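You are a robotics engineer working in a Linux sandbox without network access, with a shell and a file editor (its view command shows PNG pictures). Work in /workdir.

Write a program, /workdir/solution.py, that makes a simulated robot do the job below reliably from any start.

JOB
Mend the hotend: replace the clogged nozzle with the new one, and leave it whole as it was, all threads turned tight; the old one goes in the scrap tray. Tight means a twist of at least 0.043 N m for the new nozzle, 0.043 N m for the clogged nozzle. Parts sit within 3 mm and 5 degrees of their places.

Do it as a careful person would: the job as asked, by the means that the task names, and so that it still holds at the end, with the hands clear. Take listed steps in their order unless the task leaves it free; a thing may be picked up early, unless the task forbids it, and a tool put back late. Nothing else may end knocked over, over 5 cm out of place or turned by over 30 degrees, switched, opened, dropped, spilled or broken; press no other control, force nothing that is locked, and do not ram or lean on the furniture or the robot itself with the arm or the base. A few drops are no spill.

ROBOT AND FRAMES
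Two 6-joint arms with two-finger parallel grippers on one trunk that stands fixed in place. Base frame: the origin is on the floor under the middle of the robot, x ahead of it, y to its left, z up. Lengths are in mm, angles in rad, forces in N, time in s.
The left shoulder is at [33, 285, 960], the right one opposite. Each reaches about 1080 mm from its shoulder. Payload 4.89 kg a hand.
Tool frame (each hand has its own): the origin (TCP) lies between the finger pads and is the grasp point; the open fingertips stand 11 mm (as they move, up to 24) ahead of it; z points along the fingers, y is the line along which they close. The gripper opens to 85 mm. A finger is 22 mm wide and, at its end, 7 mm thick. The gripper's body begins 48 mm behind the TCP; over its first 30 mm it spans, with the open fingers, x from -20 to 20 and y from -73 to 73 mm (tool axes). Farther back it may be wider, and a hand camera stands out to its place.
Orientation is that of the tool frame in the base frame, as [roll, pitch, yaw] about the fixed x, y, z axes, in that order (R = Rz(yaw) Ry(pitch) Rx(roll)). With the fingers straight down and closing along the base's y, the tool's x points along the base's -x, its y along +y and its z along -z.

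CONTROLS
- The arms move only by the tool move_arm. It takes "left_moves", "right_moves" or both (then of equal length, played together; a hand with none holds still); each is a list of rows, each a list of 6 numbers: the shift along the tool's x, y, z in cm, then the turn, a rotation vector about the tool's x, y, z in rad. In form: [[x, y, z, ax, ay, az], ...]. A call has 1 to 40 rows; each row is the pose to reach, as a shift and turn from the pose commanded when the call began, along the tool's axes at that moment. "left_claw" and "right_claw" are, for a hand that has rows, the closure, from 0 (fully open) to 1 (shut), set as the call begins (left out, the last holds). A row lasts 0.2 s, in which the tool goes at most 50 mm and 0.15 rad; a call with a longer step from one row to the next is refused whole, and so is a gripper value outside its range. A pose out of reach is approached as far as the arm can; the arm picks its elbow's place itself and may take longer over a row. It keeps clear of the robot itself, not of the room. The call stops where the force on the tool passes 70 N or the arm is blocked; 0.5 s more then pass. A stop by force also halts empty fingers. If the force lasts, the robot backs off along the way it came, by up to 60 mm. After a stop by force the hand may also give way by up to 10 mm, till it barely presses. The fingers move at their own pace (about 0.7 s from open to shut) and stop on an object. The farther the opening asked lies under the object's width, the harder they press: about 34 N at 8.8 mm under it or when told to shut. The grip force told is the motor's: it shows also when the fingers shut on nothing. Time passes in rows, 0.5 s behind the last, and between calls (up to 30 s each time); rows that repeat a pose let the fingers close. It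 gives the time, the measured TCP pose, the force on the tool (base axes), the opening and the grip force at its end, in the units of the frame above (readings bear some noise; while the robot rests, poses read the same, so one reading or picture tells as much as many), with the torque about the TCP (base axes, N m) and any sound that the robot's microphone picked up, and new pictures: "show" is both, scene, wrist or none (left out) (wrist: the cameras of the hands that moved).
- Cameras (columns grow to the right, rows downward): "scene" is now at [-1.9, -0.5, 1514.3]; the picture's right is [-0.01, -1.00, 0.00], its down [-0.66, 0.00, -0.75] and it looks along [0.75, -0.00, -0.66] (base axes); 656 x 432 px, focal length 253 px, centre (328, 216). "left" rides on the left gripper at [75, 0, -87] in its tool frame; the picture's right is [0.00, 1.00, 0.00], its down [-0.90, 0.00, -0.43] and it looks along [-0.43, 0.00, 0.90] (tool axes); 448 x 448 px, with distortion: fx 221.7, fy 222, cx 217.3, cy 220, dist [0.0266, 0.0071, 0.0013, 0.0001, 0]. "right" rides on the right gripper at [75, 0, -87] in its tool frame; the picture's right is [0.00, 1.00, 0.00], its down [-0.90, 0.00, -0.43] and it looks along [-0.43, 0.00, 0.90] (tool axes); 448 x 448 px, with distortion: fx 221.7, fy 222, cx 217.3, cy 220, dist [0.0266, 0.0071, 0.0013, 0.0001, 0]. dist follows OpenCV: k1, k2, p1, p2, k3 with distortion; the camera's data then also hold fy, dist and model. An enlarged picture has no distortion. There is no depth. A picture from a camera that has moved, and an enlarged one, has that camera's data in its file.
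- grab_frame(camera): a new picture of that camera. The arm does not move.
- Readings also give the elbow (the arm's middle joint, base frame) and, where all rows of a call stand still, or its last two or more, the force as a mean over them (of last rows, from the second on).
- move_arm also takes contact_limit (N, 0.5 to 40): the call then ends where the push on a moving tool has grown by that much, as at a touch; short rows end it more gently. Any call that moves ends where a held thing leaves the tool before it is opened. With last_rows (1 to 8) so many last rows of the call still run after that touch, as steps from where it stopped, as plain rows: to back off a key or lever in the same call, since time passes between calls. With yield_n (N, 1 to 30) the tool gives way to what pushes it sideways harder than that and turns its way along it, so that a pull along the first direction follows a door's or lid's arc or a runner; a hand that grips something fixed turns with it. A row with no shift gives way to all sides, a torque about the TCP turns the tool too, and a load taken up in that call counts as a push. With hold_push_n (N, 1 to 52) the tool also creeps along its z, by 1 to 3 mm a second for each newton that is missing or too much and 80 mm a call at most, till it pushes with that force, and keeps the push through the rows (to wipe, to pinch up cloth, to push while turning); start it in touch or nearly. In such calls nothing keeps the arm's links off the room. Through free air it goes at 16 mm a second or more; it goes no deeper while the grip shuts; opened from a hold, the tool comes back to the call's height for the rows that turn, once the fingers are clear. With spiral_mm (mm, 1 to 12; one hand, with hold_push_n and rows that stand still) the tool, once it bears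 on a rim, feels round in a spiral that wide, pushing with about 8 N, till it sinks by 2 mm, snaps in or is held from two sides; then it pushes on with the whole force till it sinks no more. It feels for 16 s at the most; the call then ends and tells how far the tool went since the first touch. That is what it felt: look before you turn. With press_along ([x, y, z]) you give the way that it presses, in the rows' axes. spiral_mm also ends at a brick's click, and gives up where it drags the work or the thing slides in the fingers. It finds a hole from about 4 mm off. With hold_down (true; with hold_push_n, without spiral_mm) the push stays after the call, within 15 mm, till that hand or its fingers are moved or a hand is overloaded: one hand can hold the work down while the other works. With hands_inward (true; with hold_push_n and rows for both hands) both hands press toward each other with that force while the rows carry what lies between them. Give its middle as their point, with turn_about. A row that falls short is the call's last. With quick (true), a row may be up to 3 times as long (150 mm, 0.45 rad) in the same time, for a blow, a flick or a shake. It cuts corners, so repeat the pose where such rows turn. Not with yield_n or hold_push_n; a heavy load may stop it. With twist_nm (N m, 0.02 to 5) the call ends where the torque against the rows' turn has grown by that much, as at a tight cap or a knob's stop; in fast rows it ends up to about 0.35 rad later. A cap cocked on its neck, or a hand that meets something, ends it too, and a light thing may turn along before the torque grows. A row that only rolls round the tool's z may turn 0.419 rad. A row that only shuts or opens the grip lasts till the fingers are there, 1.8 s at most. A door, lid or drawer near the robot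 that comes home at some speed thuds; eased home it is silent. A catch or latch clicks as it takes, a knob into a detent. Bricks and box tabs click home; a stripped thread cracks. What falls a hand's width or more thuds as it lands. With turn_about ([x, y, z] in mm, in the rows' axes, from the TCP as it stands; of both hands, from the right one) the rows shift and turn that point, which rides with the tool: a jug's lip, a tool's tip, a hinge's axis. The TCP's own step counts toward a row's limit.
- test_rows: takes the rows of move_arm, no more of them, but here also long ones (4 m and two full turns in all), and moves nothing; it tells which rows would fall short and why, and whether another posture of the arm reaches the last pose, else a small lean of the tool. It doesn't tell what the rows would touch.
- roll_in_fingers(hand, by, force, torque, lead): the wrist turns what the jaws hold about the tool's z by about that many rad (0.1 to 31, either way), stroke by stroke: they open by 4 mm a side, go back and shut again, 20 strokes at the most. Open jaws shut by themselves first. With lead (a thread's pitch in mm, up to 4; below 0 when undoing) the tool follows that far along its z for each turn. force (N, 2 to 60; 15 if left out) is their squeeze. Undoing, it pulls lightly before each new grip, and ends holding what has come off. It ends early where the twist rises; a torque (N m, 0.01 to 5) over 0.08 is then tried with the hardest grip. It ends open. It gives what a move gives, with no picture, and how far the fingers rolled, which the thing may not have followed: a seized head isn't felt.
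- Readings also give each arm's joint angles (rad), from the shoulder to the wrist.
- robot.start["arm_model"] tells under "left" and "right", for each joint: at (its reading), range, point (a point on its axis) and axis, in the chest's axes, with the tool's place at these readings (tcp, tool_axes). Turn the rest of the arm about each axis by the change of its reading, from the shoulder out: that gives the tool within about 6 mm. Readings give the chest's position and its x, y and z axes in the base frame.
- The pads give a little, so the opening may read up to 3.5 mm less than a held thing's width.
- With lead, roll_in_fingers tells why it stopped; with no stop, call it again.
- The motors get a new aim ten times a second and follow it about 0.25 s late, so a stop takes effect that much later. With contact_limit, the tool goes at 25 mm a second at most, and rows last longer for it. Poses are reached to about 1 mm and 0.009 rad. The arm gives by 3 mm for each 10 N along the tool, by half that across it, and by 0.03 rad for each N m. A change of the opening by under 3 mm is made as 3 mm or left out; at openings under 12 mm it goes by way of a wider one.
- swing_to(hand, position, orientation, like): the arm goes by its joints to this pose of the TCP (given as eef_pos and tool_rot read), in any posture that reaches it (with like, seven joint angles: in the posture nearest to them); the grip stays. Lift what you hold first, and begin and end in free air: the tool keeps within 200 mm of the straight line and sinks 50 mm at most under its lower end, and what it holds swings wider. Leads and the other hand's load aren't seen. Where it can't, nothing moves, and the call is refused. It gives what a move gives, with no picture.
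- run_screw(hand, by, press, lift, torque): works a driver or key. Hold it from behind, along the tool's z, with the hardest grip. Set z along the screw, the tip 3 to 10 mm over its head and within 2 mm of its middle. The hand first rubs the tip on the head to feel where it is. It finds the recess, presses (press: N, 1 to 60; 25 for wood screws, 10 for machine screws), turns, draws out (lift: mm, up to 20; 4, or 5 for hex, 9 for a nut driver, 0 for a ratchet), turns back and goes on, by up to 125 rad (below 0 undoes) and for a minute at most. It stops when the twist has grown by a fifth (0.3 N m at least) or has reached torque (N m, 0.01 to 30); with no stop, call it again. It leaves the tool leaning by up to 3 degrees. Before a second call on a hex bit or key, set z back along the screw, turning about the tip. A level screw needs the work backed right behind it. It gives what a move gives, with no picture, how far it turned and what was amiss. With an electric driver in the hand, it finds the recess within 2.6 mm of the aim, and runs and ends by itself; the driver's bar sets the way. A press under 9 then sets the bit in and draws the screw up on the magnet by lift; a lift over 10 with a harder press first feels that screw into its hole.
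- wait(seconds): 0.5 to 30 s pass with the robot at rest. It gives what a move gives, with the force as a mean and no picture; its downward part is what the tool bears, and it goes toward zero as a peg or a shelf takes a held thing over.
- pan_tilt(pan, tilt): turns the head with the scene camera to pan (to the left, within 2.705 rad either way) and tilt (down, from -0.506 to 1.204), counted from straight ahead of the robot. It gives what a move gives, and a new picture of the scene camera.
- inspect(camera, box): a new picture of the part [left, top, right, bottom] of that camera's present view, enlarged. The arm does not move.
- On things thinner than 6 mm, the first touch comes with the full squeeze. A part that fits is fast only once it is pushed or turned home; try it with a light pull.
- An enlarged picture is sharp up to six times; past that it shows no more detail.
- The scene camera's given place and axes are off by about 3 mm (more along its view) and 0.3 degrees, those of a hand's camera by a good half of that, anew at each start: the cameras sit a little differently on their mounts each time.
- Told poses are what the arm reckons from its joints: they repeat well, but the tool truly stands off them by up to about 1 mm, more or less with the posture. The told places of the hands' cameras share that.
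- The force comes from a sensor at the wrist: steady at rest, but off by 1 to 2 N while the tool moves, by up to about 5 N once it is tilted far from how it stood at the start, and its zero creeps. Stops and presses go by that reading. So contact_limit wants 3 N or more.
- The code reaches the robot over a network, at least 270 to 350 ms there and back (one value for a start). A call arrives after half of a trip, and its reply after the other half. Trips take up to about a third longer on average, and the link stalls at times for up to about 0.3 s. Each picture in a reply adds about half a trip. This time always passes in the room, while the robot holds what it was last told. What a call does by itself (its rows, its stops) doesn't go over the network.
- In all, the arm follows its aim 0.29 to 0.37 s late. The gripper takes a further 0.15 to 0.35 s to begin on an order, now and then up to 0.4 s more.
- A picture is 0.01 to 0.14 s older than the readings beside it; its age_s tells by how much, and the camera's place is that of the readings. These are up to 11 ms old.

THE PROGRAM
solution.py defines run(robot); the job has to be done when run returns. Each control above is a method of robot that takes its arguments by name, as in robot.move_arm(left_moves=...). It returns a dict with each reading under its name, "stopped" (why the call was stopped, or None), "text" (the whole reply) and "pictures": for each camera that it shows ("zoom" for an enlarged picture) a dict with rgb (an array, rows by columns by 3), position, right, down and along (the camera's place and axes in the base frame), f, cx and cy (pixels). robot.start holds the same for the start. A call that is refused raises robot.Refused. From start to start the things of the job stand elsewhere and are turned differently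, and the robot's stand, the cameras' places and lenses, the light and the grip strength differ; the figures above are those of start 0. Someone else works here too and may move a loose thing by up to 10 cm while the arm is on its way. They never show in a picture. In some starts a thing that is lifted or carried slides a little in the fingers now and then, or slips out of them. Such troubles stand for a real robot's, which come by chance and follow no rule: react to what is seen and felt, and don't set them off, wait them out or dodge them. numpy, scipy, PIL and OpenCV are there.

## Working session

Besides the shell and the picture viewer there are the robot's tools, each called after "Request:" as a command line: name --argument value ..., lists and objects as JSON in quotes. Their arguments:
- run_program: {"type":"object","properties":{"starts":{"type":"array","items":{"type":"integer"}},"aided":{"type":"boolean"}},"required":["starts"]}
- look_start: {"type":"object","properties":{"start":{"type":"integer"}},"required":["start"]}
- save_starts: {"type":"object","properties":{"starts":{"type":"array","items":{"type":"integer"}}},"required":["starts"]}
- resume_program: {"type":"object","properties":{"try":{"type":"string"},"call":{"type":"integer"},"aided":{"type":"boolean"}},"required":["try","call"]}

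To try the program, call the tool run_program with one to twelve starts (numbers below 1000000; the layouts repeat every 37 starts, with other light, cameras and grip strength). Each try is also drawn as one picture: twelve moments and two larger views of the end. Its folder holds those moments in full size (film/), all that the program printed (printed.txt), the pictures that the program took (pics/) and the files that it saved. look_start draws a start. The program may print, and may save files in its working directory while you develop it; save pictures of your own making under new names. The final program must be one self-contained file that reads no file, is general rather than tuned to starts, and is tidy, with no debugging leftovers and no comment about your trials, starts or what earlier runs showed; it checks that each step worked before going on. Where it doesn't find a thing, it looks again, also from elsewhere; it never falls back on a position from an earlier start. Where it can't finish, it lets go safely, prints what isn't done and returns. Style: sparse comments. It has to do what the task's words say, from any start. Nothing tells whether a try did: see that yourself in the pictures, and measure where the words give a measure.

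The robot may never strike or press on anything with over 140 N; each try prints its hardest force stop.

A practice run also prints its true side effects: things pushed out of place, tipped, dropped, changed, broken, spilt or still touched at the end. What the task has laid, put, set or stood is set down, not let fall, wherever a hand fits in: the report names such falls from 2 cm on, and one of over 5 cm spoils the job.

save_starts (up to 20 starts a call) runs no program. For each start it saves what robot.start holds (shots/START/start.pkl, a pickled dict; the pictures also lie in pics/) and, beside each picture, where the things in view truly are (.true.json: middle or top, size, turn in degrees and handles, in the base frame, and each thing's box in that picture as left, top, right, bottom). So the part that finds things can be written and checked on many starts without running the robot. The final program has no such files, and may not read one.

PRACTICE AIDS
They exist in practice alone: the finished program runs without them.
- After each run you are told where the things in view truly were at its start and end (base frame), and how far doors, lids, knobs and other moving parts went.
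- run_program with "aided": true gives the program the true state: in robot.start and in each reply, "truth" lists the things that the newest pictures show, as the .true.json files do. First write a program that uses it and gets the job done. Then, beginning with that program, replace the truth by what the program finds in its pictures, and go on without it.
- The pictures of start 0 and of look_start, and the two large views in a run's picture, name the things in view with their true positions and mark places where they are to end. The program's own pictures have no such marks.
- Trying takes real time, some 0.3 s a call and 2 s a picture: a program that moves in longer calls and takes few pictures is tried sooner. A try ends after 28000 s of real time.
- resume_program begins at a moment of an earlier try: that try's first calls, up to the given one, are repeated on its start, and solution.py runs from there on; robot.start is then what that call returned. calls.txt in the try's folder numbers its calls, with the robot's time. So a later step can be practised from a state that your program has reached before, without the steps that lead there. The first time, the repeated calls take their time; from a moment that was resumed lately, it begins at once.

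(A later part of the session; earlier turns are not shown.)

```bash
cd /workdir
mkdir -p src; cat > src/a_base.py <<'E'
"""Replace the clogged nozzle of a hotend. Lengths in mm, angles in rad, base frame."""
import itertools

import cv2
import numpy as np
from scipy.ndimage import map_coordinates
from scipy.optimize import minimize
from scipy.spatial.transform import Rotation

X, Y, UP = np.eye(3)
DEG = np.pi / 180
WIDEST = 85.3


class Trouble(Exception):
    """A step did not work out; it may be tried again after a new look."""


# ---------------------------------------------------------------- geometry

def unit(v):
    return np.asarray(v, float) / np.linalg.norm(v)


def heading(angle):
    return np.array([np.cos(angle), np.sin(angle), 0.0])


def bearing(v):
    return np.arctan2(v[1], v[0])


def turn(axis, angle):
    x, y, z = unit(axis)
    k = np.array([[0, -z, y], [z, 0, -x], [-y, x, 0]])
    return np.eye(3) + np.sin(angle) * k + (1 - np.cos(angle)) * k @ k


def angle_between(a, b):
    return np.linalg.norm(Rotation.from_matrix(a.T @ b).as_rotvec())


def pointing(way=0.0, tilt=0.0, roll=0.0):
    """Tool axes: fingers down, tipped by tilt toward the heading way, camera trailing if not rolled."""
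    return turn(UP, way) @ turn(Y, -tilt) @ np.diag([-1.0, 1.0, -1.0]) @ turn(UP, roll)


def box(x, y, z):
    return np.array(list(itertools.product(x, y, z)), float)


def prism(half_x, half_y, z, corner=0.0):
    outline = [(sx * (half_x - a), sy * (half_y - b)) for sx in (-1, 1) for sy in (-1, 1)
               for a, b in ((corner, 0), (0, corner))]
    return np.array([(x, y, h) for x, y in outline for h in z], float)


def lathe(*rings, n=20):
    """Corner points of a solid of revolution about z, from (z, radius) pairs."""
    a = np.arange(n) * 2 * np.pi / n
    return np.vstack([np.column_stack([r * np.cos(a), r * np.sin(a), np.full(n, z)]) for z, r in rings])


class Pose:
    def __init__(self, p, R):
        self.p, self.R = np.array(p, float), np.array(R, float)

    def __matmul__(self, other):
        if isinstance(other, Pose):
            return Pose(self.p + self.R @ other.p, self.R @ other.R)
        return np.asarray(other, float) @ self.R.T + self.p

    def __add__(self, shift):
        return Pose(self.p + shift, self.R)

    def inverse(self):
        return Pose(-self.R.T @ self.p, self.R.T)


# ---------------------------------------------------------------- the robot

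def fingertip(opening):
    """How far the fingertips stand ahead of the TCP."""
    return np.interp(opening, [13, 27, 43, 60, 75, WIDEST], [24, 23.5, 22.1, 19.2, 15, 11])


def hand_boxes(opening):
    """The hand as boxes in the tool frame; the first two are the finger pads."""
    h, t = opening / 2, fingertip(opening)
    bulge = np.interp(opening, [0, WIDEST], [63, 74])
    one_side = [((-11, 11), (h, h + 7.5), (t - 38, t)),
                ((-9, 9), (h + 7, h + 13), (t - 45, t - 5)),
                ((-14, 14), (h, h + 27), (t - 60, t - 42)),
                ((-20, 20), (0, (h + 27 + bulge) / 2), (-50, t - 52)),
                ((-20, 20), (0, bulge), (-95, -48))]
    sides = [(x, (y[0], y[1]) if s > 0 else (-y[1], -y[0]), z) for x, y, z in one_side for s in (1, -1)]
    return sides + [((-38, 38), (-42, 42), (-200, -78)), ((38, 102), (-15, 15), (-125, -80)),
                    ((-50, 50), (-50, 50), (-290, -200))]


class Linkage:
    """Closed-form kinematics of one arm, elbow up."""

    def __init__(self, start, side):
        model = start['arm_model'][side]
        point, tcp = np.array(model['point'], float), np.array(model['tcp'], float)
        across, z = unit(model['axis'][1]), np.array(model['tool_axes'], float)[2]
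        self.sign = 1.0 if side == 'left' else -1.0
        self.base = point[0] + start['chest position']
        self.upper, self.fore = (np.linalg.norm(np.cross(point[b] - point[a], across)) for a, b in ((1, 3), (3, 4)))
        self.offset = (point[6] - point[0]) @ across
        self.hand = (tcp - point[5]) @ z
        self.wrist = np.linalg.norm(tcp - z * self.hand - point[5])
        self.limits = np.delete(np.array(model['range'], float), 2, axis=0)

    def joints(self, pose, spare=0.12):
        """Joint angles for a tool pose, or None where a joint has less than spare left."""
        x, z = pose.R[:, 0], pose.R[:, 2]
        w = pose.p - self.hand * z - self.base
        if np.hypot(w[0], w[1]) < 250:
            return None
        head = bearing(w) - np.arcsin(self.offset / np.hypot(w[0], w[1]))
        out, across = heading(head), heading(head + np.pi / 2)
        if abs(z @ across) > 0.95:
            return None
        link = unit(np.cross(z, across))
        end = w - self.wrist * link
        r, h = end @ out, end[2]
        c = (r * r + h * h - self.upper ** 2 - self.fore ** 2) / (2 * self.upper * self.fore)
        if abs(c) > 1:
            return None
        elbow = np.arccos(c)
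        lift = np.arctan2(r, h) - np.arctan2(self.fore * np.sin(elbow), self.upper + self.fore * c)
        q = np.array([-self.sign * head, lift, elbow, lift + elbow + np.arctan2(link[2], link @ out),
                      np.pi / 2 + self.sign * np.arcsin(z @ across),
                      np.arctan2(self.sign * np.cross(link, x) @ z, -link @ x)])
        return q if np.all(q > self.limits[:, 0] + spare) and np.all(q < self.limits[:, 1] - spare) else None

    def pose(self, q):
        out, across = heading(-self.sign * q[0]), heading(-self.sign * q[0] + np.pi / 2)
        upper, fore, link = (out * np.sin(a) + UP * np.cos(a)
                             for a in (q[1], q[1] + q[2], q[1] + q[2] - q[3] + np.pi / 2))
        z = np.cross(across, link) * np.sin(q[4]) - self.sign * across * np.cos(q[4])
        x = turn(z, -self.sign * q[5]) @ -link
        p = self.base + self.upper * upper + self.fore * fore + self.offset * across + self.wrist * link + self.hand * z
        return Pose(p, np.column_stack([x, np.cross(z, x), z]))

    def raised(self, q, height):
        """The same tool orientation about that much higher, by the shoulder alone."""
        a = height / (self.upper * np.sin(q[1]) + self.fore * np.sin(q[1] + q[2]))
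        return q - a * np.array([0, 1, 0, 1, 0, 0])


class Lens:
    def __init__(self, place, f, centre, size):
        self.place, self.f, self.centre, self.size = place, f, np.array(centre, float), np.array(size)

    @staticmethod
    def data(picture):
        place = Pose(picture['position'], np.column_stack([picture[k] for k in ('right', 'down', 'along')]))
        return place, picture['f'], (picture['cx'], picture['cy']), picture['rgb'].shape[1::-1]

    def project(self, points):
        c = (np.asarray(points, float) - self.place.p) @ self.place.R
        return c[..., :2] / np.maximum(c[..., 2:], 1.0) * self.f + self.centre

    def ground(self, pixels, z):
        """Where the rays of these pixels meet the level z."""
        d = (np.asarray(pixels, float) - self.centre) / self.f
        rays = d @ self.place.R[:, :2].T + self.place.R[:, 2]
        return self.place.p + rays * (z - self.place.p[2]) / np.minimum(rays[..., 2:], -1e-3)

    def scale(self, point):
        """Pixels to the mm at a point."""
        return self.f / max((point - self.place.p) @ self.place.R[:, 2], 1.0)

    def window(self, point, radius):
        """The box, shaped like the picture, that shows a ball round the point."""
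        half = self.size / self.size.min() * np.clip(radius * self.scale(point), self.size.min() / 12, self.size.min() / 2)
        middle = np.clip(self.project(point), half, self.size - half)
        return [int(round(v)) for v in (*(middle - half), *(middle + half))]


class Hand:
    def __init__(self, robot, side):
        self.robot, self.side = robot, side
        self.linkage = Linkage(robot.start, side)
        self.read(robot.start)
        place, *self.optics = Lens.data(robot.start['pictures'][side])
        self.mount = self.pose.inverse() @ place
        self.mount_error = np.zeros(3)
        self.load = None

    def read(self, reply):
        side = self.side
        self.pose = Pose(reply[side + '_eef_pos'], Rotation.from_euler('xyz', reply[side + '_tool_rot']).as_matrix())
        self.q = np.delete(reply[side + '_joint angles'], 2)
        self.opening = reply[side + '_opening']
        self.squeeze = reply[side + '_grasp_force']
        self.torque = np.array(reply[side + '_torque'])
        self.stopped, self.text = reply['stopped'] or '', reply['text']

    def follow(self, poses, opening=None, **options):
        """Pass through the poses, one a row. Tells why the arm stopped early, if it did."""
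        if opening is not None:
            options[self.side + '_claw'] = float(np.clip(1 - opening / WIDEST, 0, 1))
        for i in range(0, len(poses), 40):
            steps = [self.pose.inverse() @ pose for pose in poses[i:i + 40]]
            options[self.side + '_moves'] = [[*map(float, s.p / 10), *map(float, Rotation.from_matrix(s.R).as_rotvec())]
                                             for s in steps]
            self.read(self.robot.move_arm(**options))
            if self.stopped:
                break
        return self.stopped

    def line(self, goal, step=25.0, rest=0, **options):
        shift = goal.p - self.pose.p
        spin = Rotation.from_matrix(self.pose.R.T @ goal.R).as_rotvec()
        n = int(max(np.linalg.norm(shift) / step, np.linalg.norm(spin) / 0.1)) + 1
        poses = [Pose(self.pose.p + shift * k / n, self.pose.R @ Rotation.from_rotvec(spin * k / n).as_matrix())
                 for k in range(1, n + 1)]
        return self.follow(poses + [goal] * rest, **options)

    def settle(self, goal):
        for _ in range(3):
            if np.linalg.norm(self.pose.p - goal.p) < 0.4 and angle_between(self.pose.R, goal.R) < 0.006:
                break
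            self.line(goal, rest=1, contact_limit=8)

    def touch(self, shift, limit=3.0, step=1.5):
        """Move slowly until something is felt. Tells whether it was."""
        return 'force' in self.line(self.pose + shift, step=step, contact_limit=limit)

    def grip(self, opening):
        self.follow([self.pose] * 4, opening=opening)
        return self.opening

    def roll(self, **options):
        self.read(self.robot.roll_in_fingers(hand=self.side, **options))
        return self.stopped

    def picture(self, point, radius):
        window = Lens(self.pose @ self.mount, *self.optics).window(point, radius)
        view = View(self.robot.inspect(camera=self.side, box=window)['pictures']['zoom'])
        view.place = view.place + self.pose.R @ self.mount_error
        view.tool, view.opening = self.pose, self.opening
        return view
E
cat > src/dev.py <<'E'


# ---- dev harness
import pickle, sys, time, traceback
np.set_printoptions(precision=2, suppress=True, linewidth=170)
_LOG = open('log.txt', 'w')
def log(*a):
    print(*a, file=_LOG); _LOG.flush()
class _Spy:
    def __init__(s, robot):
        s._r = robot; s.start = robot.start; s.Refused = robot.Refused; s.n = 0; s.truth = robot.start.get('truth', [])
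    def __getattr__(s, name):
        fn = getattr(s._r, name)
        def call(**k):
            s.n += 1
            r = fn(**k)
            if 'truth' in r: s.truth = r['truth']
            who = sys._getframe(1); chain = []
            while who and len(chain) < 4: chain.append(who.f_code.co_name); who = who.f_back
            chain = '<'.join(c for c in chain if c not in ('follow', 'line', '_run', 'run'))
            side = k.get('hand') or ('left' if 'left_moves' in k else 'right' if 'right_moves' in k else None)
            if side:
                t = [l[:150] for l in r['text'].split('\n') if not l.startswith(('t:', 'left_', 'right_', 'chest', 'head pan')) and 'joints allow' not in l]
                t = ['TOUCH' if 'changed by as much as was asked' in l else l for l in t]
                log(f"#{s.n} {r['t']} {side[0].upper()} {chain}", r[side + '_eef_pos'], 'F', r[side + '_contact_force'], 'tz', r[side + '_torque'][2], 'o', r[side + '_opening'], r[side + '_grasp_force'], t or '')
            else:
                log(f"#{s.n} {name} {k.get('camera', '')} {chain}")
            return r
        return call
def _truth(robot, name):
    for t in robot.truth:
        if t['name'] == name: return t
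E
cat > /tmp/collect.py <<'E'
class View(Lens):
    def __init__(self, picture):
        super().__init__(*Lens.data(picture)); self.rgb=picture['rgb']
def dump(v): return dict(p=v.place.p,R=v.place.R,f=v.f,c=v.centre,rgb=v.rgb,tool=(v.tool.p,v.tool.R) if hasattr(v,'tool') else None,opening=getattr(v,'opening',None))
def go(h,goal,**k):
    q1=h.linkage.joints(goal); q0=h.q
    qs=[q0+(q1-q0)*s for s in np.linspace(0,1,200)]; P=[h.linkage.pose(q) for q in qs]; out=[]; last=h.pose
    for p in P:
        if np.linalg.norm(p.p-last.p)>38 or angle_between(p.R,last.R)>0.115: out.append(p); last=p
    h.follow(out+[goal],**k)
def look(h,P,dist,pref=None,minz=900):
    best=None
    for tilt in (0,0.25,0.45,0.7):
        for roll in np.arange(-180,180,20)*DEG:
            R=pointing(bearing(P-h.linkage.base),tilt,roll); t=h.mount@(UP*dist); pose=Pose(P-R@t,R)
            q=h.linkage.joints(pose)
            if q is None or pose.p[2]<minz: continue
            d=R@h.mount.R[:,2]
            c=np.linalg.norm(d-(pref if pref is not None else -UP))+0.03*abs(q-h.q).max()
            if best is None or c<best[0]: best=(c,pose)
    go(h,best[1]); return best[1]
def run(robot):
    robot=_Spy(robot); L=Hand(robot,'left'); A=Hand(robot,'right'); D={}
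    H=np.array(_truth(robot,'silicone sock')['centre'])
    go(L,Pose([480,450,1020],pointing())); go(A,Pose([480,-570,1020],pointing()))
    r=robot.pan_tilt(pan=0,tilt=0.74); D['wide']=dump(View(r['pictures']['scene']))
    r=robot.pan_tilt(pan=float(bearing(H)),tilt=0.76); sc=View(r['pictures']['scene'])
    D['scene']=dump(View(robot.inspect(camera='scene',box=sc.window(H*[1,1,0]+[20,0,740],200))['pictures']['zoom']))
    T={}
    for h,dy,park in ((L,90,[480,450,1020]),(A,-70,None)):
        P=H*[1,1,0]+[20,dy,740]
        look(h,P,330); D['over_'+h.side]=dump(h.picture(P,260))
        T.update({t['name']:t for t in robot.truth})
        for s in (1,-1): D[f'finger_{h.side}{s}']=dump(h.picture(h.pose@[4,s*44,3],18))
        pose=look(h,H,190,unit([0.2,0,-1]) if h is A else unit([0.2,-0.5,-1]),minz=860); D['sock_'+h.side]=dump(h.picture(H-UP*15,55))
        if park: go(h,Pose(park,pointing()))
    for k,yaw in enumerate((0,1.5,-2.2)):
        go(A,Pose(H+UP*55,pointing(yaw))); D[f'sock{k}']=dump(A.picture(H,30))
    T.update({t['name']:t for t in robot.truth}); D['truth']=T
    if 'new nozzle' in T:
        N=np.array(T['new nozzle']['centre']); A.line(A.pose+UP*40)
        h=A if N[1]<0 else L
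        if h is L: go(A,Pose([480,-570,1020],pointing()))
        look(h,N,240,minz=865); D['nozzle']=dump(h.picture(N,45))
    pickle.dump(D,open('data.pkl','wb'))
E
cat src/a_base.py src/dev.py /tmp/collect.py > solution.py; python3 -c "
import solution as S,pickle,numpy as np
d=pickle.load(open('shots/0/start.pkl','rb'))
for side in ('left','right'):
    K=S.Linkage(d,side)
    for k in range(3):
        P=S.Pose([700,-50,850],S.pointing(*np.random.randn(3)*0.5)); q=K.joints(P)
        if q is not None: print(abs(K.pose(q).p-P.p).max(),abs(K.pose(q).R-P.R).max())
    print(K.joints(S.Pose(d[side+'_eef_pos'],S.pointing())),d[side+'_joint angles'])
"; rm -f log.txt
```

```text
1.1368683772161603e-13 2.0122792321330962e-16
2.2737367544323206e-13 1.3877787807814457e-16
[0.2  0.07 1.79 1.86 1.57 0.2 ] [0.197, 0.066, 0.0, 1.792, 1.857, 1.571, 0.197]
3.410605131648481e-13 2.220446049250313e-16
1.1368683772161603e-13 1.1102230246251565e-16
1.1368683772161603e-13 1.5785983631388945e-16
[-0.14  0.03  1.74  1.77  1.57 -0.14] [-0.136, 0.026, 0.0, 1.744, 1.77, 1.571, -0.136]
```

Request:
run_program --starts '[1,13,27,36,21,20,29,6,10,26,12,2]' --aided true

```text
start 1: the program ran to its end; ended at 71 s after 28 calls; force stops 0; side effects: none; picture: runs/016_start1/film.png
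truly, at the start (base frame, mm): new nozzle middle [1006.0, 69.0, 746.0], turned 155.0 degrees; silicone sock middle [823.0, -152.0, 811.0], turned -90.0 degrees; scrap top [953.0, -292.0, 744.0], turned -114.0 degrees; bearing pack middle [783.0, -402.0, 748.0], turned -6.0 degrees; brown mailer left front ear middle [704.0, -574.0, 741.0], turned to -0.0 degrees (shut 90.0, open 0.0); brown mailer left inner wall middle [784.0, -500.0, 741.0], turned to 0.0 degrees (shut 90.0, open 0.0); brown mailer left wall top middle [784.0, -532.0, 741.0], turned to 0.0 degrees (shut 90.0, open 0.0); brown mailer left outer wall middle [784.0, -564.0, 741.0], turned to -0.0 degrees (shut 90.0, open 0.0); brown mailer front wall middle [703.0, -682.0, 741.0], turned to 0.0 degrees (shut 90.0, open 0.0); brown mailer left back ear middle [864.0, -574.0, 741.0], turned to 0.0 degrees (shut 90.0, open 0.0); brown mailer middle [784.0, -682.0, 741.0], turned -90.0 degrees
truly, at the end (base frame, mm): new nozzle middle [1006.0, 69.0, 746.0], turned 155.0 degrees; silicone sock middle [823.0, -152.0, 811.0], turned -90.0 degrees; scrap top [953.0, -292.0, 744.0], turned -114.0 degrees; leaflet middle [1145.0, -196.0, 873.0], turned -94.0 degrees; brown mailer left front ear middle [704.0, -574.0, 741.0], turned to -0.0 degrees (shut 90.0, open 0.0); brown mailer front wall middle [703.0, -682.0, 741.0], turned to 0.0 degrees (shut 90.0, open 0.0); scrap tray middle [953.0, -292.0, 751.0], turned -114.0 degrees; brown mailer left outer wall middle [784.0, -564.0, 741.0], turned to -0.0 degrees (shut 90.0, open 0.0); brown mailer left wall top middle [784.0, -532.0, 741.0], turned to 0.0 degrees (shut 90.0, open 0.0); brown mailer left inner wall middle [784.0, -500.0, 741.0],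 turned to 0.0 degrees (shut 90.0, open 0.0); brown mailer right front ear middle [704.0, -790.0, 741.0], turned to -0.0 degrees (shut 90.0, open 0.0); brown mailer middle [784.0, -682.0, 741.0], turned -90.0 degrees; bearing pack middle [783.0, -402.0, 748.0], turned -6.0 degrees
truly, parts that move: brown mailer left front ear turns from 90 (shut) to 0 (open) degrees: -0 at the start, -0 to -0 on the way, -0 at the end; brown mailer left inner wall turns from 90 (shut) to 0 (open) degrees: 0 at the start, 0 to 0 on the way, 0 at the end; brown mailer left wall top turns from 90 (shut) to 0 (open) degrees: 0 at the start, 0 to 0 on the way, 0 at the end; brown mailer left outer wall turns from 90 (shut) to 0 (open) degrees: -0 at the start, -0 to -0 on the way, -0 at the end; brown mailer front wall turns from 90 (shut) to 0 (open) degrees: 0 at the start, 0 to 0 on the way, 0 at the end; brown mailer left back ear turns from 90 (shut) to 0 (open) degrees: 0 at the start, 0 to 0 on the way, 0 at the end; brown mailer right front ear turns from 90 (shut) to 0 (open) degrees: -0 at the start, -0 to -0 on the way, -0 at the end

start 13: the program ran to its end; ended at 56 s after 27 calls; force stops 0; side effects: none; picture: runs/016_start13/film.png
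truly, at the start (base frame, mm): silicone sock middle [823.0, -52.0, 811.0], turned -90.0 degrees; scrap top [937.0, 81.0, 744.0], turned 156.0 degrees; bearing pack middle [783.0, -302.0, 748.0], turned -6.0 degrees; brown mailer left front ear middle [704.0, -474.0, 741.0], turned to -0.0 degrees (shut 90.0, open 0.0); brown mailer left inner wall middle [784.0, -400.0, 741.0], turned to 0.0 degrees (shut 90.0, open 0.0); brown mailer left wall top middle [784.0, -432.0, 741.0], turned to 0.0 degrees (shut 90.0, open 0.0)
truly, at the end (base frame, mm): new nozzle middle [786.0, -46.0, 747.0], turned -136.0 degrees; silicone sock middle [823.0, -52.0, 811.0], turned -90.0 degrees; clogged nozzle middle [823.0, -52.0, 807.0], turned -90.0 degrees; scrap top [937.0, 81.0, 744.0], turned 156.0 degrees; scrap tray middle [937.0, 81.0, 751.0], turned 156.0 degrees; bearing pack middle [783.0, -302.0, 748.0], turned -6.0 degrees; brown mailer left inner wall middle [784.0, -400.0, 741.0], turned to 0.0 degrees (shut 90.0, open 0.0); leaflet middle [1135.0, -60.0, 873.0], turned -87.0 degrees; brown mailer left wall top middle [784.0, -432.0, 741.0], turned to 0.0 degrees (shut 90.0, open 0.0); brown mailer left outer wall middle [784.0, -464.0, 741.0], turned to -0.0 degrees (shut 90.0, open 0.0)
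truly, parts that move: brown mailer left front ear turns from 90 (shut) to 0 (open) degrees: -0 at the start, -0 to -0 on the way, -0 at the end; brown mailer left inner wall turns from 90 (shut) to 0 (open) degrees: 0 at the start, 0 to 0 on the way, 0 at the end; brown mailer left wall top turns from 90 (shut) to 0 (open) degrees: 0 at the start, 0 to 0 on the way, 0 at the end; brown mailer front wall turns from 90 (shut) to 0 (open) degrees: 0 at the start, 0 to 0 on the way, 0 at the end; brown mailer right front ear turns from 90 (shut) to 0 (open) degrees: -0 at the start, -0 to -0 on the way, -0 at the end; brown mailer left outer wall turns from 90 (shut) to 0 (open) degrees: -0 at the start, -0 to -0 on the way, -0 at the end; brown mailer right outer wall turns from 90 (shut) to 0 (open) degrees: -0 at the start, -0 to -0 on the way, -0 at the end; brown mailer right wall top turns from 90 (shut) to 0 (open) degrees: 0 at the start, 0 to 0 on the way, 0 at the end

start 27: the program ran to its end; ended at 57 s after 27 calls; force stops 0; side effects: none; picture: runs/016_start27/film.png
truly, at the start (base frame, mm): new nozzle middle [850.0, -68.0, 751.0], turned -101.0 degrees; silicone sock middle [823.0, -52.0, 811.0], turned -90.0 degrees; scrap top [938.0, -133.0, 744.0], turned -107.0 degrees; brown mailer left front ear middle [704.0, -474.0, 741.0], turned to -0.0 degrees (shut 90.0, open 0.0); bearing pack middle [783.0, -302.0, 748.0], turned -6.0 degrees; brown mailer left inner wall middle [784.0, -400.0, 741.0], turned to 0.0 degrees (shut 90.0, open 0.0); brown mailer left wall top middle [784.0, -432.0, 741.0], turned to 0.0 degrees (shut 90.0, open 0.0); brown mailer left outer wall middle [784.0, -464.0, 741.0], turned to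 -0.0 degrees (shut 90.0, open 0.0); brown mailer front wall middle [703.0, -582.0, 741.0], turned to 0.0 degrees (shut 90.0, open 0.0); brown mailer middle [784.0, -582.0, 741.0], turned -90.0 degrees; brown mailer left back ear middle [864.0, -474.0, 741.0], turned to 0.0 degrees (shut 90.0, open 0.0)
truly, at the end (base frame, mm): new nozzle middle [850.0, -68.0, 751.0], turned -101.0 degrees; silicone sock middle [823.0, -52.0, 811.0], turned -90.0 degrees; clogged nozzle middle [823.0, -52.0, 807.0], turned -90.0 degrees; scrap top [938.0, -133.0, 744.0], turned -107.0 degrees; scrap tray middle [938.0, -133.0, 751.0], turned -107.0 degrees; bearing pack middle [783.0, -302.0, 748.0], turned -6.0 degrees; leaflet middle [1125.0, -64.0, 873.0], turned -92.0 degrees; brown mailer left inner wall middle [784.0, -400.0, 741.0], turned to 0.0 degrees (shut 90.0, open 0.0); brown mailer left wall top middle [784.0, -432.0, 741.0], turned to 0.0 degrees (shut 90.0, open 0.0); brown mailer left outer wall middle [784.0, -464.0, 741.0], turned to -0.0 degrees (shut 90.0, open 0.0)
truly, parts that move: brown mailer left front ear turns from 90 (shut) to 0 (open) degrees: -0 at the start, -0 to -0 on the way, -0 at the end; brown mailer left inner wall turns from 90 (shut) to 0 (open) degrees: 0 at the start, 0 to 0 on the way, 0 at the end; brown mailer left wall top turns from 90 (shut) to 0 (open) degrees: 0 at the start, 0 to 0 on the way, 0 at the end; brown mailer left outer wall turns from 90 (shut) to 0 (open) degrees: -0 at the start, -0 to -0 on the way, -0 at the end; brown mailer front wall turns from 90 (shut) to 0 (open) degrees: 0 at the start, 0 to 0 on the way, 0 at the end; brown mailer left back ear turns from 90 (shut) to 0 (open) degrees: 0 at the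 start, 0 to 0 on the way, 0 at the end; brown mailer right front ear turns from 90 (shut) to 0 (open) degrees: -0 at the start, -0 to -0 on the way, -0 at the end; brown mailer right outer wall turns from 90 (shut) to 0 (open) degrees: -0 at the start, -0 to -0 on the way, -0 at the end

start 36: the program ran to its end; ended at 57 s after 27 calls; force stops 0; side effects: none; picture: runs/016_start36/film.png
truly, at the start (base frame, mm): silicone sock middle [823.0, -52.0, 811.0], turned -90.0 degrees; scrap top [928.0, -155.0, 744.0], turned -64.0 degrees; bearing pack middle [783.0, -302.0, 748.0], turned -6.0 degrees; brown mailer left front ear middle [704.0, -474.0, 741.0], turned to -0.0 degrees (shut 90.0, open 0.0)
truly, at the end (base frame, mm): new nozzle middle [851.0, -27.0, 751.0], turned 108.0 degrees; silicone sock middle [823.0, -52.0, 811.0], turned -90.0 degrees; clogged nozzle middle [823.0, -52.0, 807.0], turned -90.0 degrees; scrap top [928.0, -155.0, 744.0], turned -64.0 degrees; scrap tray middle [928.0, -155.0, 751.0], turned -64.0 degrees; bearing pack middle [783.0, -302.0, 748.0], turned -6.0 degrees; leaflet middle [1175.0, -127.0, 873.0], turned -84.0 degrees; brown mailer left inner wall middle [784.0, -400.0, 741.0], turned to 0.0 degrees (shut 90.0, open 0.0)
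truly, parts that move: brown mailer left front ear turns from 90 (shut) to 0 (open) degrees: -0 at the start, -0 to -0 on the way, -0 at the end; brown mailer front wall turns from 90 (shut) to 0 (open) degrees: 0 at the start, 0 to 0 on the way, 0 at the end; brown mailer right front ear turns from 90 (shut) to 0 (open) degrees: -0 at the start, -0 to -0 on the way, -0 at the end; brown mailer left outer wall turns from 90 (shut) to 0 (open) degrees: -0 at the start, -0 to -0 on the way, -0 at the end; brown mailer right outer wall turns from 90 (shut) to 0 (open) degrees: -0 at the start, -0 to -0 on the way, -0 at the end; brown mailer left wall top turns from 90 (shut) to 0 (open) degrees: 0 at the start, 0 to 0 on the way, 0 at the end; brown mailer right wall top turns from 90 (shut) to 0 (open) degrees: 0 at the start, 0 to 0 on the way, 0 at the end; brown mailer left inner wall turns from 90 (shut) to 0 (open) degrees: 0 at the start, 0 to 0 on the way, 0 at the end

start 21: the program ran to its end; ended at 61 s after 27 calls; force stops 0; side effects: none; picture: runs/016_start21/film.png
truly, at the start (base frame, mm): silicone sock middle [823.0, -102.0, 811.0], turned -90.0 degrees; scrap top [924.0, 44.0, 744.0], turned 158.0 degrees; bearing pack middle [783.0, -352.0, 748.0], turned -6.0 degrees; brown mailer left front ear middle [704.0, -524.0, 741.0], turned to -0.0 degrees (shut 90.0, open 0.0); brown mailer left inner wall middle [784.0, -450.0, 741.0], turned to 0.0 degrees (shut 90.0, open 0.0); brown mailer left wall top middle [784.0, -482.0, 741.0], turned to 0.0 degrees (shut 90.0, open 0.0); brown mailer left outer wall middle [784.0, -514.0, 741.0], turned to -0.0 degrees (shut 90.0, open 0.0)
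truly, at the end (base frame, mm): new nozzle middle [911.0, -85.0, 746.0], turned 57.0 degrees; silicone sock middle [823.0, -102.0, 811.0], turned -90.0 degrees; clogged nozzle middle [823.0, -102.0, 807.0], turned -90.0 degrees; scrap top [924.0, 44.0, 744.0], turned 158.0 degrees; scrap tray middle [924.0, 44.0, 751.0], turned 158.0 degrees; leaflet middle [1152.0, -72.0, 873.0], turned -89.0 degrees; brown mailer left inner wall middle [784.0, -450.0, 741.0], turned to 0.0 degrees (shut 90.0, open 0.0)
truly, parts that move: brown mailer left front ear turns from 90 (shut) to 0 (open) degrees: -0 at the start, -0 to -0 on the way, -0 at the end; brown mailer left inner wall turns from 90 (shut) to 0 (open) degrees: 0 at the start, 0 to 0 on the way, 0 at the end; brown mailer left wall top turns from 90 (shut) to 0 (open) degrees: 0 at the start, 0 to 0 on the way, 0 at the end; brown mailer left outer wall turns from 90 (shut) to 0 (open) degrees: -0 at the start, -0 to -0 on the way, -0 at the end; brown mailer front wall turns from 90 (shut) to 0 (open) degrees: 0 at the start, 0 to 0 on the way, 0 at the end; brown mailer right front ear turns from 90 (shut) to 0 (open) degrees: -0 at the start, -0 to -0 on the way, -0 at the end; brown mailer left back ear turns from 90 (shut) to 0 (open) degrees: 0 at the start, 0 to 0 on the way, 0 at the end

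start 20: the program ran to its end; ended at 57 s after 27 calls; force stops 0; side effects: none; picture: runs/016_start20/film.png
truly, at the start (base frame, mm): new nozzle middle [701.0, -39.0, 746.0], turned -80.0 degrees; silicone sock middle [773.0, -102.0, 811.0], turned -90.0 degrees; scrap top [784.0, -224.0, 744.0], turned -87.0 degrees; brown mailer left front ear middle [654.0, -524.0, 741.0], turned to -0.0 degrees (shut 90.0, open 0.0); brown mailer left inner wall middle [734.0, -450.0, 741.0], turned to 0.0 degrees (shut 90.0, open 0.0); brown mailer left wall top middle [734.0, -482.0, 741.0], turned to 0.0 degrees (shut 90.0, open 0.0); brown mailer left outer wall middle [734.0, -514.0, 741.0], turned to -0.0 degrees (shut 90.0, open 0.0); bearing pack middle [733.0, -352.0, 748.0], turned -6.0 degrees; brown mailer front wall middle [653.0, -632.0, 741.0], turned to 0.0 degrees (shut 90.0, open 0.0); brown mailer middle [734.0, -632.0, 741.0], turned -90.0 degrees; brown mailer left back ear middle [814.0, -524.0, 741.0], turned to 0.0 degrees (shut 90.0, open 0.0); brown mailer back wall middle [816.0, -632.0, 741.0], turned to -0.0 degrees (shut 90.0, open 0.0); scrap tray middle [784.0, -224.0, 751.0], turned -87.0 degrees; brown mailer right front ear middle [654.0, -740.0, 741.0], turned to -0.0 degrees (shut 90.0, open 0.0); brown mailer left lid wing middle [896.0, -534.0, 741.0], turned to 0.0 degrees (shut 90.0, open 0.0)
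truly, at the end (base frame, mm): new nozzle middle [701.0, -39.0, 746.0], turned -80.0 degrees; silicone sock middle [773.0, -102.0, 811.0], turned -90.0 degrees; clogged nozzle middle [773.0, -102.0, 807.0], turned -90.0 degrees; scrap top [784.0, -224.0, 744.0], turned -87.0 degrees; scrap tray middle [784.0, -224.0, 751.0], turned -87.0 degrees; bearing pack middle [733.0, -352.0, 748.0], turned -6.0 degrees; brown mailer left inner wall middle [734.0, -450.0, 741.0], turned to 0.0 degrees (shut 90.0, open 0.0)
truly, parts that move: brown mailer left front ear turns from 90 (shut) to 0 (open) degrees: -0 at the start, -0 to -0 on the way, -0 at the end; brown mailer left inner wall turns from 90 (shut) to 0 (open) degrees: 0 at the start, 0 to 0 on the way, 0 at the end; brown mailer left wall top turns from 90 (shut) to 0 (open) degrees: 0 at the start, 0 to 0 on the way, 0 at the end; brown mailer left outer wall turns from 90 (shut) to 0 (open) degrees: -0 at the start, -0 to -0 on the way, -0 at the end; brown mailer front wall turns from 90 (shut) to 0 (open) degrees: 0 at the start, 0 to 0 on the way, 0 at the end; brown mailer left back ear turns from 90 (shut) to 0 (open) degrees: 0 at the start, 0 to 0 on the way, 0 at the end; brown mailer back wall turns from 90 (shut) to 0 (open) degrees: -0 at the start, -0 to -0 on the way, -0 at the end; brown mailer right front ear turns from 90 (shut) to 0 (open) degrees: -0 at the start, -0 to -0 on the way, -0 at the end

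start 29: the program ran to its end; ended at 59 s after 27 calls; force stops 0; side effects: none; picture: runs/016_start29/film.png
truly, at the start (base frame, mm): new nozzle middle [730.0, -63.0, 746.0], turned -111.0 degrees; silicone sock middle [823.0, -52.0, 811.0], turned -90.0 degrees; scrap top [815.0, -142.0, 744.0], turned -179.0 degrees; bearing pack middle [783.0, -302.0, 748.0], turned -6.0 degrees; brown mailer left inner wall middle [784.0, -400.0, 741.0], turned to 0.0 degrees (shut 90.0, open 0.0); brown mailer left front ear middle [704.0, -474.0, 741.0], turned to -0.0 degrees (shut 90.0, open 0.0); brown mailer left wall top middle [784.0, -432.0, 741.0], turned to 0.0 degrees (shut 90.0, open 0.0); brown mailer left outer wall middle [784.0, -464.0, 741.0], turned to -0.0 degrees (shut 90.0, open 0.0); brown mailer left back ear middle [864.0, -474.0, 741.0], turned to 0.0 degrees (shut 90.0, open 0.0); brown mailer front wall middle [703.0, -582.0, 741.0], turned to 0.0 degrees (shut 90.0, open 0.0); scrap tray middle [815.0, -142.0, 751.0], turned -179.0 degrees; brown mailer middle [784.0, -582.0, 741.0], turned -90.0 degrees; brown mailer back wall middle [866.0, -582.0, 741.0], turned to -0.0 degrees (shut 90.0, open 0.0); brown mailer left lid wing middle [946.0, -484.0, 741.0], turned to 0.0 degrees (shut 90.0, open 0.0)
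truly, at the end (base frame, mm): new nozzle middle [730.0, -63.0, 746.0], turned -111.0 degrees; silicone sock middle [823.0, -52.0, 811.0], turned -90.0 degrees; clogged nozzle middle [823.0, -52.0, 807.0], turned -90.0 degrees; scrap top [815.0, -142.0, 744.0], turned -179.0 degrees; scrap tray middle [815.0, -142.0, 751.0], turned -179.0 degrees; bearing pack middle [783.0, -302.0, 748.0], turned -6.0 degrees; leaflet middle [1052.0, -53.0, 873.0], turned -84.0 degrees; brown mailer left inner wall middle [784.0, -400.0, 741.0], turned to 0.0 degrees (shut 90.0, open 0.0); brown mailer left outer wall middle [784.0, -464.0, 741.0], turned to -0.0 degrees (shut 90.0, open 0.0); brown mailer left front ear middle [704.0, -474.0, 741.0], turned to -0.0 degrees (shut 90.0, open 0.0)
truly, parts that move: brown mailer left inner wall turns from 90 (shut) to 0 (open) degrees: 0 at the start, 0 to 0 on the way, 0 at the end; brown mailer left front ear turns from 90 (shut) to 0 (open) degrees: -0 at the start, -0 to -0 on the way, -0 at the end; brown mailer left wall top turns from 90 (shut) to 0 (open) degrees: 0 at the start, 0 to 0 on the way, 0 at the end; brown mailer left outer wall turns from 90 (shut) to 0 (open) degrees: -0 at the start, -0 to -0 on the way, -0 at the end; brown mailer left back ear turns from 90 (shut) to 0 (open) degrees: 0 at the start, 0 to 0 on the way, 0 at the end; brown mailer front wall turns from 90 (shut) to 0 (open) degrees: 0 at the start, 0 to 0 on the way, 0 at the end; brown mailer back wall turns from 90 (shut) to 0 (open) degrees: -0 at the start, -0 to -0 on the way, -0 at the end; brown mailer left lid wing turns from 90 (shut) to 0 (open) degrees: 0 at the start, 0 to 0 on the way, 0 at the end

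start 6: the program ran to its end; ended at 64 s after 28 calls; force stops 0; side effects: none; picture: runs/016_start6/film.png
truly, at the start (base frame, mm): new nozzle middle [685.0, 110.0, 746.0], turned 99.0 degrees; silicone sock middle [773.0, -102.0, 811.0], turned -90.0 degrees; scrap top [850.0, -148.0, 744.0], turned -103.0 degrees; bearing pack middle [733.0, -352.0, 748.0], turned -6.0 degrees; brown mailer left inner wall middle [734.0, -450.0, 741.0], turned to 0.0 degrees (shut 90.0, open 0.0); brown mailer left front ear middle [654.0, -524.0, 741.0], turned to -0.0 degrees (shut 90.0, open 0.0); brown mailer left wall top middle [734.0, -482.0, 741.0], turned to 0.0 degrees (shut 90.0, open 0.0); brown mailer left outer wall middle [734.0, -514.0, 741.0], turned to -0.0 degrees (shut 90.0, open 0.0); scrap tray middle [850.0, -148.0, 751.0], turned -103.0 degrees; brown mailer left back ear middle [814.0, -524.0, 741.0], turned to 0.0 degrees (shut 90.0, open 0.0); brown mailer front wall middle [653.0, -632.0, 741.0], turned to 0.0 degrees (shut 90.0, open 0.0)
truly, at the end (base frame, mm): new nozzle middle [685.0, 110.0, 746.0], turned 99.0 degrees; silicone sock middle [773.0, -102.0, 811.0], turned -90.0 degrees; scrap top [850.0, -148.0, 744.0], turned -103.0 degrees; brown mailer left front ear middle [654.0, -524.0, 741.0], turned to -0.0 degrees (shut 90.0, open 0.0); brown mailer front wall middle [653.0, -632.0, 741.0], turned to 0.0 degrees (shut 90.0, open 0.0); scrap tray middle [850.0, -148.0, 751.0], turned -103.0 degrees; brown mailer right front ear middle [654.0, -740.0, 741.0], turned to -0.0 degrees (shut 90.0, open 0.0); brown mailer left outer wall middle [734.0, -514.0, 741.0], turned to -0.0 degrees (shut 90.0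, open 0.0); brown mailer middle [734.0, -632.0, 741.0], turned -90.0 degrees; brown mailer left wall top middle [734.0, -482.0, 741.0], turned to 0.0 degrees (shut 90.0, open 0.0); brown mailer left inner wall middle [734.0, -450.0, 741.0], turned to 0.0 degrees (shut 90.0, open 0.0); brown mailer right outer wall middle [734.0, -750.0, 741.0], turned to -0.0 degrees (shut 90.0, open 0.0); bearing pack middle [733.0, -352.0, 748.0], turned -6.0 degrees; brown mailer right wall top middle [734.0, -782.0, 741.0], turned to 0.0 degrees (shut 90.0, open 0.0); brown mailer left back ear middle [814.0, -524.0, 741.0], turned to 0.0 degrees (shut 90.0, open 0.0); brown mailer back wall middle [816.0, -632.0, 741.0], turned to -0.0 degrees (shut 90.0, open 0.0)
truly, parts that move: brown mailer left inner wall turns from 90 (shut) to 0 (open) degrees: 0 at the start, 0 to 0 on the way, 0 at the end; brown mailer left front ear turns from 90 (shut) to 0 (open) degrees: -0 at the start, -0 to -0 on the way, -0 at the end; brown mailer left wall top turns from 90 (shut) to 0 (open) degrees: 0 at the start, 0 to 0 on the way, 0 at the end; brown mailer left outer wall turns from 90 (shut) to 0 (open) degrees: -0 at the start, -0 to -0 on the way, -0 at the end; brown mailer left back ear turns from 90 (shut) to 0 (open) degrees: 0 at the start, 0 to 0 on the way, 0 at the end; brown mailer front wall turns from 90 (shut) to 0 (open) degrees: 0 at the start, 0 to 0 on the way, 0 at the end; brown mailer right front ear turns from 90 (shut) to 0 (open) degrees: -0 at the start, -0 to -0 on the way, -0 at the end; brown mailer right outer wall turns from 90 (shut) to 0 (open) degrees: -0 at the start, -0 to -0 on the way, -0 at the end

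start 10: the program ran to its end; ended at 64 s after 28 calls; force stops 0; side effects: none; picture: runs/016_start10/film.png
truly, at the start (base frame, mm): new nozzle middle [685.0, 85.0, 746.0], turned -22.0 degrees; silicone sock middle [823.0, -52.0, 811.0], turned -90.0 degrees; scrap top [922.0, -40.0, 744.0], turned 20.0 degrees; bearing pack middle [783.0, -302.0, 748.0], turned -6.0 degrees; brown mailer left front ear middle [704.0, -474.0, 741.0], turned to -0.0 degrees (shut 90.0, open 0.0); brown mailer left inner wall middle [784.0, -400.0, 741.0], turned to 0.0 degrees (shut 90.0, open 0.0); brown mailer left wall top middle [784.0, -432.0, 741.0], turned to 0.0 degrees (shut 90.0, open 0.0); brown mailer left outer wall middle [784.0, -464.0, 741.0], turned to -0.0 degrees (shut 90.0, open 0.0); brown mailer front wall middle [703.0, -582.0, 741.0], turned to 0.0 degrees (shut 90.0, open 0.0); brown mailer left back ear middle [864.0, -474.0, 741.0], turned to 0.0 degrees (shut 90.0, open 0.0); brown mailer middle [784.0, -582.0, 741.0], turned -90.0 degrees
truly, at the end (base frame, mm): new nozzle middle [685.0, 85.0, 746.0], turned -22.0 degrees; silicone sock middle [823.0, -52.0, 811.0], turned -90.0 degrees; scrap top [922.0, -40.0, 744.0], turned 20.0 degrees; scrap tray middle [922.0, -40.0, 751.0], turned 20.0 degrees; brown mailer front wall middle [703.0, -582.0, 741.0], turned to 0.0 degrees (shut 90.0, open 0.0); brown mailer left front ear middle [704.0, -474.0, 741.0], turned to -0.0 degrees (shut 90.0, open 0.0); brown mailer right front ear middle [704.0, -690.0, 741.0], turned to -0.0 degrees (shut 90.0, open 0.0); brown mailer middle [784.0, -582.0, 741.0], turned -90.0 degrees; brown mailer left outer wall middle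 [784.0, -464.0, 741.0], turned to -0.0 degrees (shut 90.0, open 0.0); brown mailer right outer wall middle [784.0, -700.0, 741.0], turned to -0.0 degrees (shut 90.0, open 0.0); brown mailer left wall top middle [784.0, -432.0, 741.0], turned to 0.0 degrees (shut 90.0, open 0.0); bearing pack middle [783.0, -302.0, 748.0], turned -6.0 degrees; brown mailer right wall top middle [784.0, -732.0, 741.0], turned to 0.0 degrees (shut 90.0, open 0.0); brown mailer left inner wall middle [784.0, -400.0, 741.0], turned to 0.0 degrees (shut 90.0, open 0.0)
truly, parts that move: brown mailer left front ear turns from 90 (shut) to 0 (open) degrees: -0 at the start, -0 to -0 on the way, -0 at the end; brown mailer left inner wall turns from 90 (shut) to 0 (open) degrees: 0 at the start, 0 to 0 on the way, 0 at the end; brown mailer left wall top turns from 90 (shut) to 0 (open) degrees: 0 at the start, 0 to 0 on the way, 0 at the end; brown mailer left outer wall turns from 90 (shut) to 0 (open) degrees: -0 at the start, -0 to -0 on the way, -0 at the end; brown mailer front wall turns from 90 (shut) to 0 (open) degrees: 0 at the start, 0 to 0 on the way, 0 at the end; brown mailer left back ear turns from 90 (shut) to 0 (open) degrees: 0 at the start, 0 to 0 on the way, 0 at the end; brown mailer right front ear turns from 90 (shut) to 0 (open) degrees: -0 at the start, -0 to -0 on the way, -0 at the end; brown mailer right outer wall turns from 90 (shut) to 0 (open) degrees: -0 at the start, -0 to -0 on the way, -0 at the end

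start 26: the program ran to its end; ended at 59 s after 27 calls; force stops 0; side effects: none; picture: runs/016_start26/film.png
truly, at the start (base frame, mm): new nozzle middle [732.0, -134.0, 746.0], turned -166.0 degrees; silicone sock middle [823.0, -52.0, 811.0], turned -90.0 degrees; scrap top [893.0, 78.0, 744.0], turned -174.0 degrees; brown mailer left front ear middle [704.0, -474.0, 741.0], turned to -0.0 degrees (shut 90.0, open 0.0); bearing pack middle [783.0, -302.0, 748.0], turned -6.0 degrees; brown mailer left inner wall middle [784.0, -400.0, 741.0], turned to 0.0 degrees (shut 90.0, open 0.0); brown mailer left wall top middle [784.0, -432.0, 741.0], turned to 0.0 degrees (shut 90.0, open 0.0); brown mailer left outer wall middle [784.0, -464.0, 741.0], turned to -0.0 degrees (shut 90.0, open 0.0); brown mailer front wall middle [703.0, -582.0, 741.0], turned to 0.0 degrees (shut 90.0, open 0.0); brown mailer left back ear middle [864.0, -474.0, 741.0], turned to 0.0 degrees (shut 90.0, open 0.0); brown mailer middle [784.0, -582.0, 741.0], turned -90.0 degrees; brown mailer back wall middle [866.0, -582.0, 741.0], turned to -0.0 degrees (shut 90.0, open 0.0); brown mailer left lid wing middle [946.0, -484.0, 741.0], turned to 0.0 degrees (shut 90.0, open 0.0)
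truly, at the end (base frame, mm): new nozzle middle [732.0, -134.0, 746.0], turned -166.0 degrees; silicone sock middle [823.0, -52.0, 811.0], turned -90.0 degrees; clogged nozzle middle [823.0, -52.0, 807.0], turned -90.0 degrees; scrap top [893.0, 78.0, 744.0], turned -174.0 degrees; bearing pack middle [783.0, -302.0, 748.0], turned -6.0 degrees; brown mailer left inner wall middle [784.0, -400.0, 741.0], turned to 0.0 degrees (shut 90.0, open 0.0); scrap tray middle [893.0, 78.0, 751.0], turned -174.0 degrees; brown mailer left wall top middle [784.0, -432.0, 741.0], turned to 0.0 degrees (shut 90.0, open 0.0); brown mailer left front ear middle [704.0, -474.0, 741.0], turned to -0.0 degrees (shut 90.0, open 0.0); brown mailer left outer wall middle [784.0, -464.0, 741.0], turned to -0.0 degrees (shut 90.0, open 0.0); leaflet middle [1070.0, -129.0, 873.0], turned -88.0 degrees
truly, parts that move: brown mailer left front ear turns from 90 (shut) to 0 (open) degrees: -0 at the start, -0 to -0 on the way, -0 at the end; brown mailer left inner wall turns from 90 (shut) to 0 (open) degrees: 0 at the start, 0 to 0 on the way, 0 at the end; brown mailer left wall top turns from 90 (shut) to 0 (open) degrees: 0 at the start, 0 to 0 on the way, 0 at the end; brown mailer left outer wall turns from 90 (shut) to 0 (open) degrees: -0 at the start, -0 to -0 on the way, -0 at the end; brown mailer front wall turns from 90 (shut) to 0 (open) degrees: 0 at the start, 0 to 0 on the way, 0 at the end; brown mailer left back ear turns from 90 (shut) to 0 (open) degrees: 0 at the start, 0 to 0 on the way, 0 at the end; brown mailer back wall turns from 90 (shut) to 0 (open) degrees: -0 at the start, -0 to -0 on the way, -0 at the end; brown mailer left lid wing turns from 90 (shut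) to 0 (open) degrees: 0 at the start, 0 to 0 on the way, 0 at the end

start 12: the program ran to its end; ended at 61 s after 27 calls; force stops 0; side effects: none; picture: runs/016_start12/film.png
truly, at the start (base frame, mm): new nozzle middle [636.0, -180.0, 746.0], turned 122.0 degrees; silicone sock middle [773.0, -202.0, 811.0], turned -90.0 degrees; scrap top [850.0, -300.0, 744.0], turned -65.0 degrees; bearing pack middle [733.0, -452.0, 748.0], turned -6.0 degrees
truly, at the end (base frame, mm): new nozzle middle [636.0, -180.0, 746.0], turned 122.0 degrees; silicone sock middle [773.0, -202.0, 811.0], turned -90.0 degrees; clogged nozzle middle [773.0, -202.0, 807.0], turned -90.0 degrees; scrap top [850.0, -300.0, 744.0], turned -65.0 degrees; scrap tray middle [850.0, -300.0, 751.0], turned -65.0 degrees; bearing pack middle [733.0, -452.0, 748.0], turned -6.0 degrees; brown mailer left inner wall middle [734.0, -550.0, 741.0], turned to 0.0 degrees (shut 90.0, open 0.0)
truly, parts that move: brown mailer left front ear turns from 90 (shut) to 0 (open) degrees: -0 at the start, -0 to -0 on the way, -0 at the end; brown mailer front wall turns from 90 (shut) to 0 (open) degrees: 0 at the start, 0 to 0 on the way, 0 at the end; brown mailer left wall top turns from 90 (shut) to 0 (open) degrees: 0 at the start, 0 to 0 on the way, 0 at the end; brown mailer left inner wall turns from 90 (shut) to 0 (open) degrees: 0 at the start, 0 to 0 on the way, 0 at the end; brown mailer left outer wall turns from 90 (shut) to 0 (open) degrees: -0 at the start, -0 to -0 on the way, -0 at the end; brown mailer right front ear turns from 90 (shut) to 0 (open) degrees: -0 at the start, -0 to -0 on the way, -0 at the end; brown mailer left back ear turns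 from 90 (shut) to 0 (open) degrees: 0 at the start, 0 to 0 on the way, 0 at the end; tape hook slides from 0 (shut) to 500 (open) mm: -0 at the start, -0 to -0 on the way, -0 at the end

start 2: the program ran to its end; ended at 66 s after 28 calls; force stops 0; side effects: none; picture: runs/016_start2/film.png
truly, at the start (base frame, mm): new nozzle middle [900.0, 158.0, 746.0], turned 111.0 degrees; silicone sock middle [823.0, -52.0, 811.0], turned -90.0 degrees; scrap top [906.0, -3.0, 744.0], turned 103.0 degrees; bearing pack middle [783.0, -302.0, 748.0], turned -6.0 degrees; brown mailer left inner wall middle [784.0, -400.0, 741.0], turned to 0.0 degrees (shut 90.0, open 0.0); brown mailer left wall top middle [784.0, -432.0, 741.0], turned to 0.0 degrees (shut 90.0, open 0.0); brown mailer left front ear middle [704.0, -474.0, 741.0], turned to -0.0 degrees (shut 90.0, open 0.0); brown mailer left outer wall middle [784.0, -464.0, 741.0], turned to -0.0 degrees (shut 90.0, open 0.0)
truly, at the end (base frame, mm): new nozzle middle [900.0, 158.0, 746.0], turned 111.0 degrees; silicone sock middle [823.0, -52.0, 811.0], turned -90.0 degrees; scrap top [906.0, -3.0, 744.0], turned 103.0 degrees; scrap tray middle [906.0, -3.0, 751.0], turned 103.0 degrees; brown mailer front wall middle [703.0, -582.0, 741.0], turned to 0.0 degrees (shut 90.0, open 0.0); brown mailer left front ear middle [704.0, -474.0, 741.0], turned to -0.0 degrees (shut 90.0, open 0.0); brown mailer right front ear middle [704.0, -690.0, 741.0], turned to -0.0 degrees (shut 90.0, open 0.0); leaflet middle [1152.0, -123.0, 873.0], turned -99.0 degrees; brown mailer middle [784.0, -582.0, 741.0], turned -90.0 degrees; brown mailer left outer wall middle [784.0, -464.0, 741.0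], turned to -0.0 degrees (shut 90.0, open 0.0); brown mailer right outer wall middle [784.0, -700.0, 741.0], turned to -0.0 degrees (shut 90.0, open 0.0); brown mailer left wall top middle [784.0, -432.0, 741.0], turned to 0.0 degrees (shut 90.0, open 0.0); brown mailer right wall top middle [784.0, -732.0, 741.0], turned to 0.0 degrees (shut 90.0, open 0.0); brown mailer left inner wall middle [784.0, -400.0, 741.0], turned to 0.0 degrees (shut 90.0, open 0.0)
truly, parts that move: brown mailer left inner wall turns from 90 (shut) to 0 (open) degrees: 0 at the start, 0 to 0 on the way, 0 at the end; brown mailer left wall top turns from 90 (shut) to 0 (open) degrees: 0 at the start, 0 to 0 on the way, 0 at the end; brown mailer left front ear turns from 90 (shut) to 0 (open) degrees: -0 at the start, -0 to -0 on the way, -0 at the end; brown mailer left outer wall turns from 90 (shut) to 0 (open) degrees: -0 at the start, -0 to -0 on the way, -0 at the end; brown mailer front wall turns from 90 (shut) to 0 (open) degrees: 0 at the start, 0 to 0 on the way, 0 at the end; brown mailer right front ear turns from 90 (shut) to 0 (open) degrees: -0 at the start, -0 to -0 on the way, -0 at the end; brown mailer right outer wall turns from 90 (shut) to 0 (open) degrees: -0 at the start, -0 to -0 on the way, -0 at the end; brown mailer right wall top turns from 90 (shut) to 0 (open) degrees: 0 at the start, 0 to 0 on the way, 0 at the end
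```

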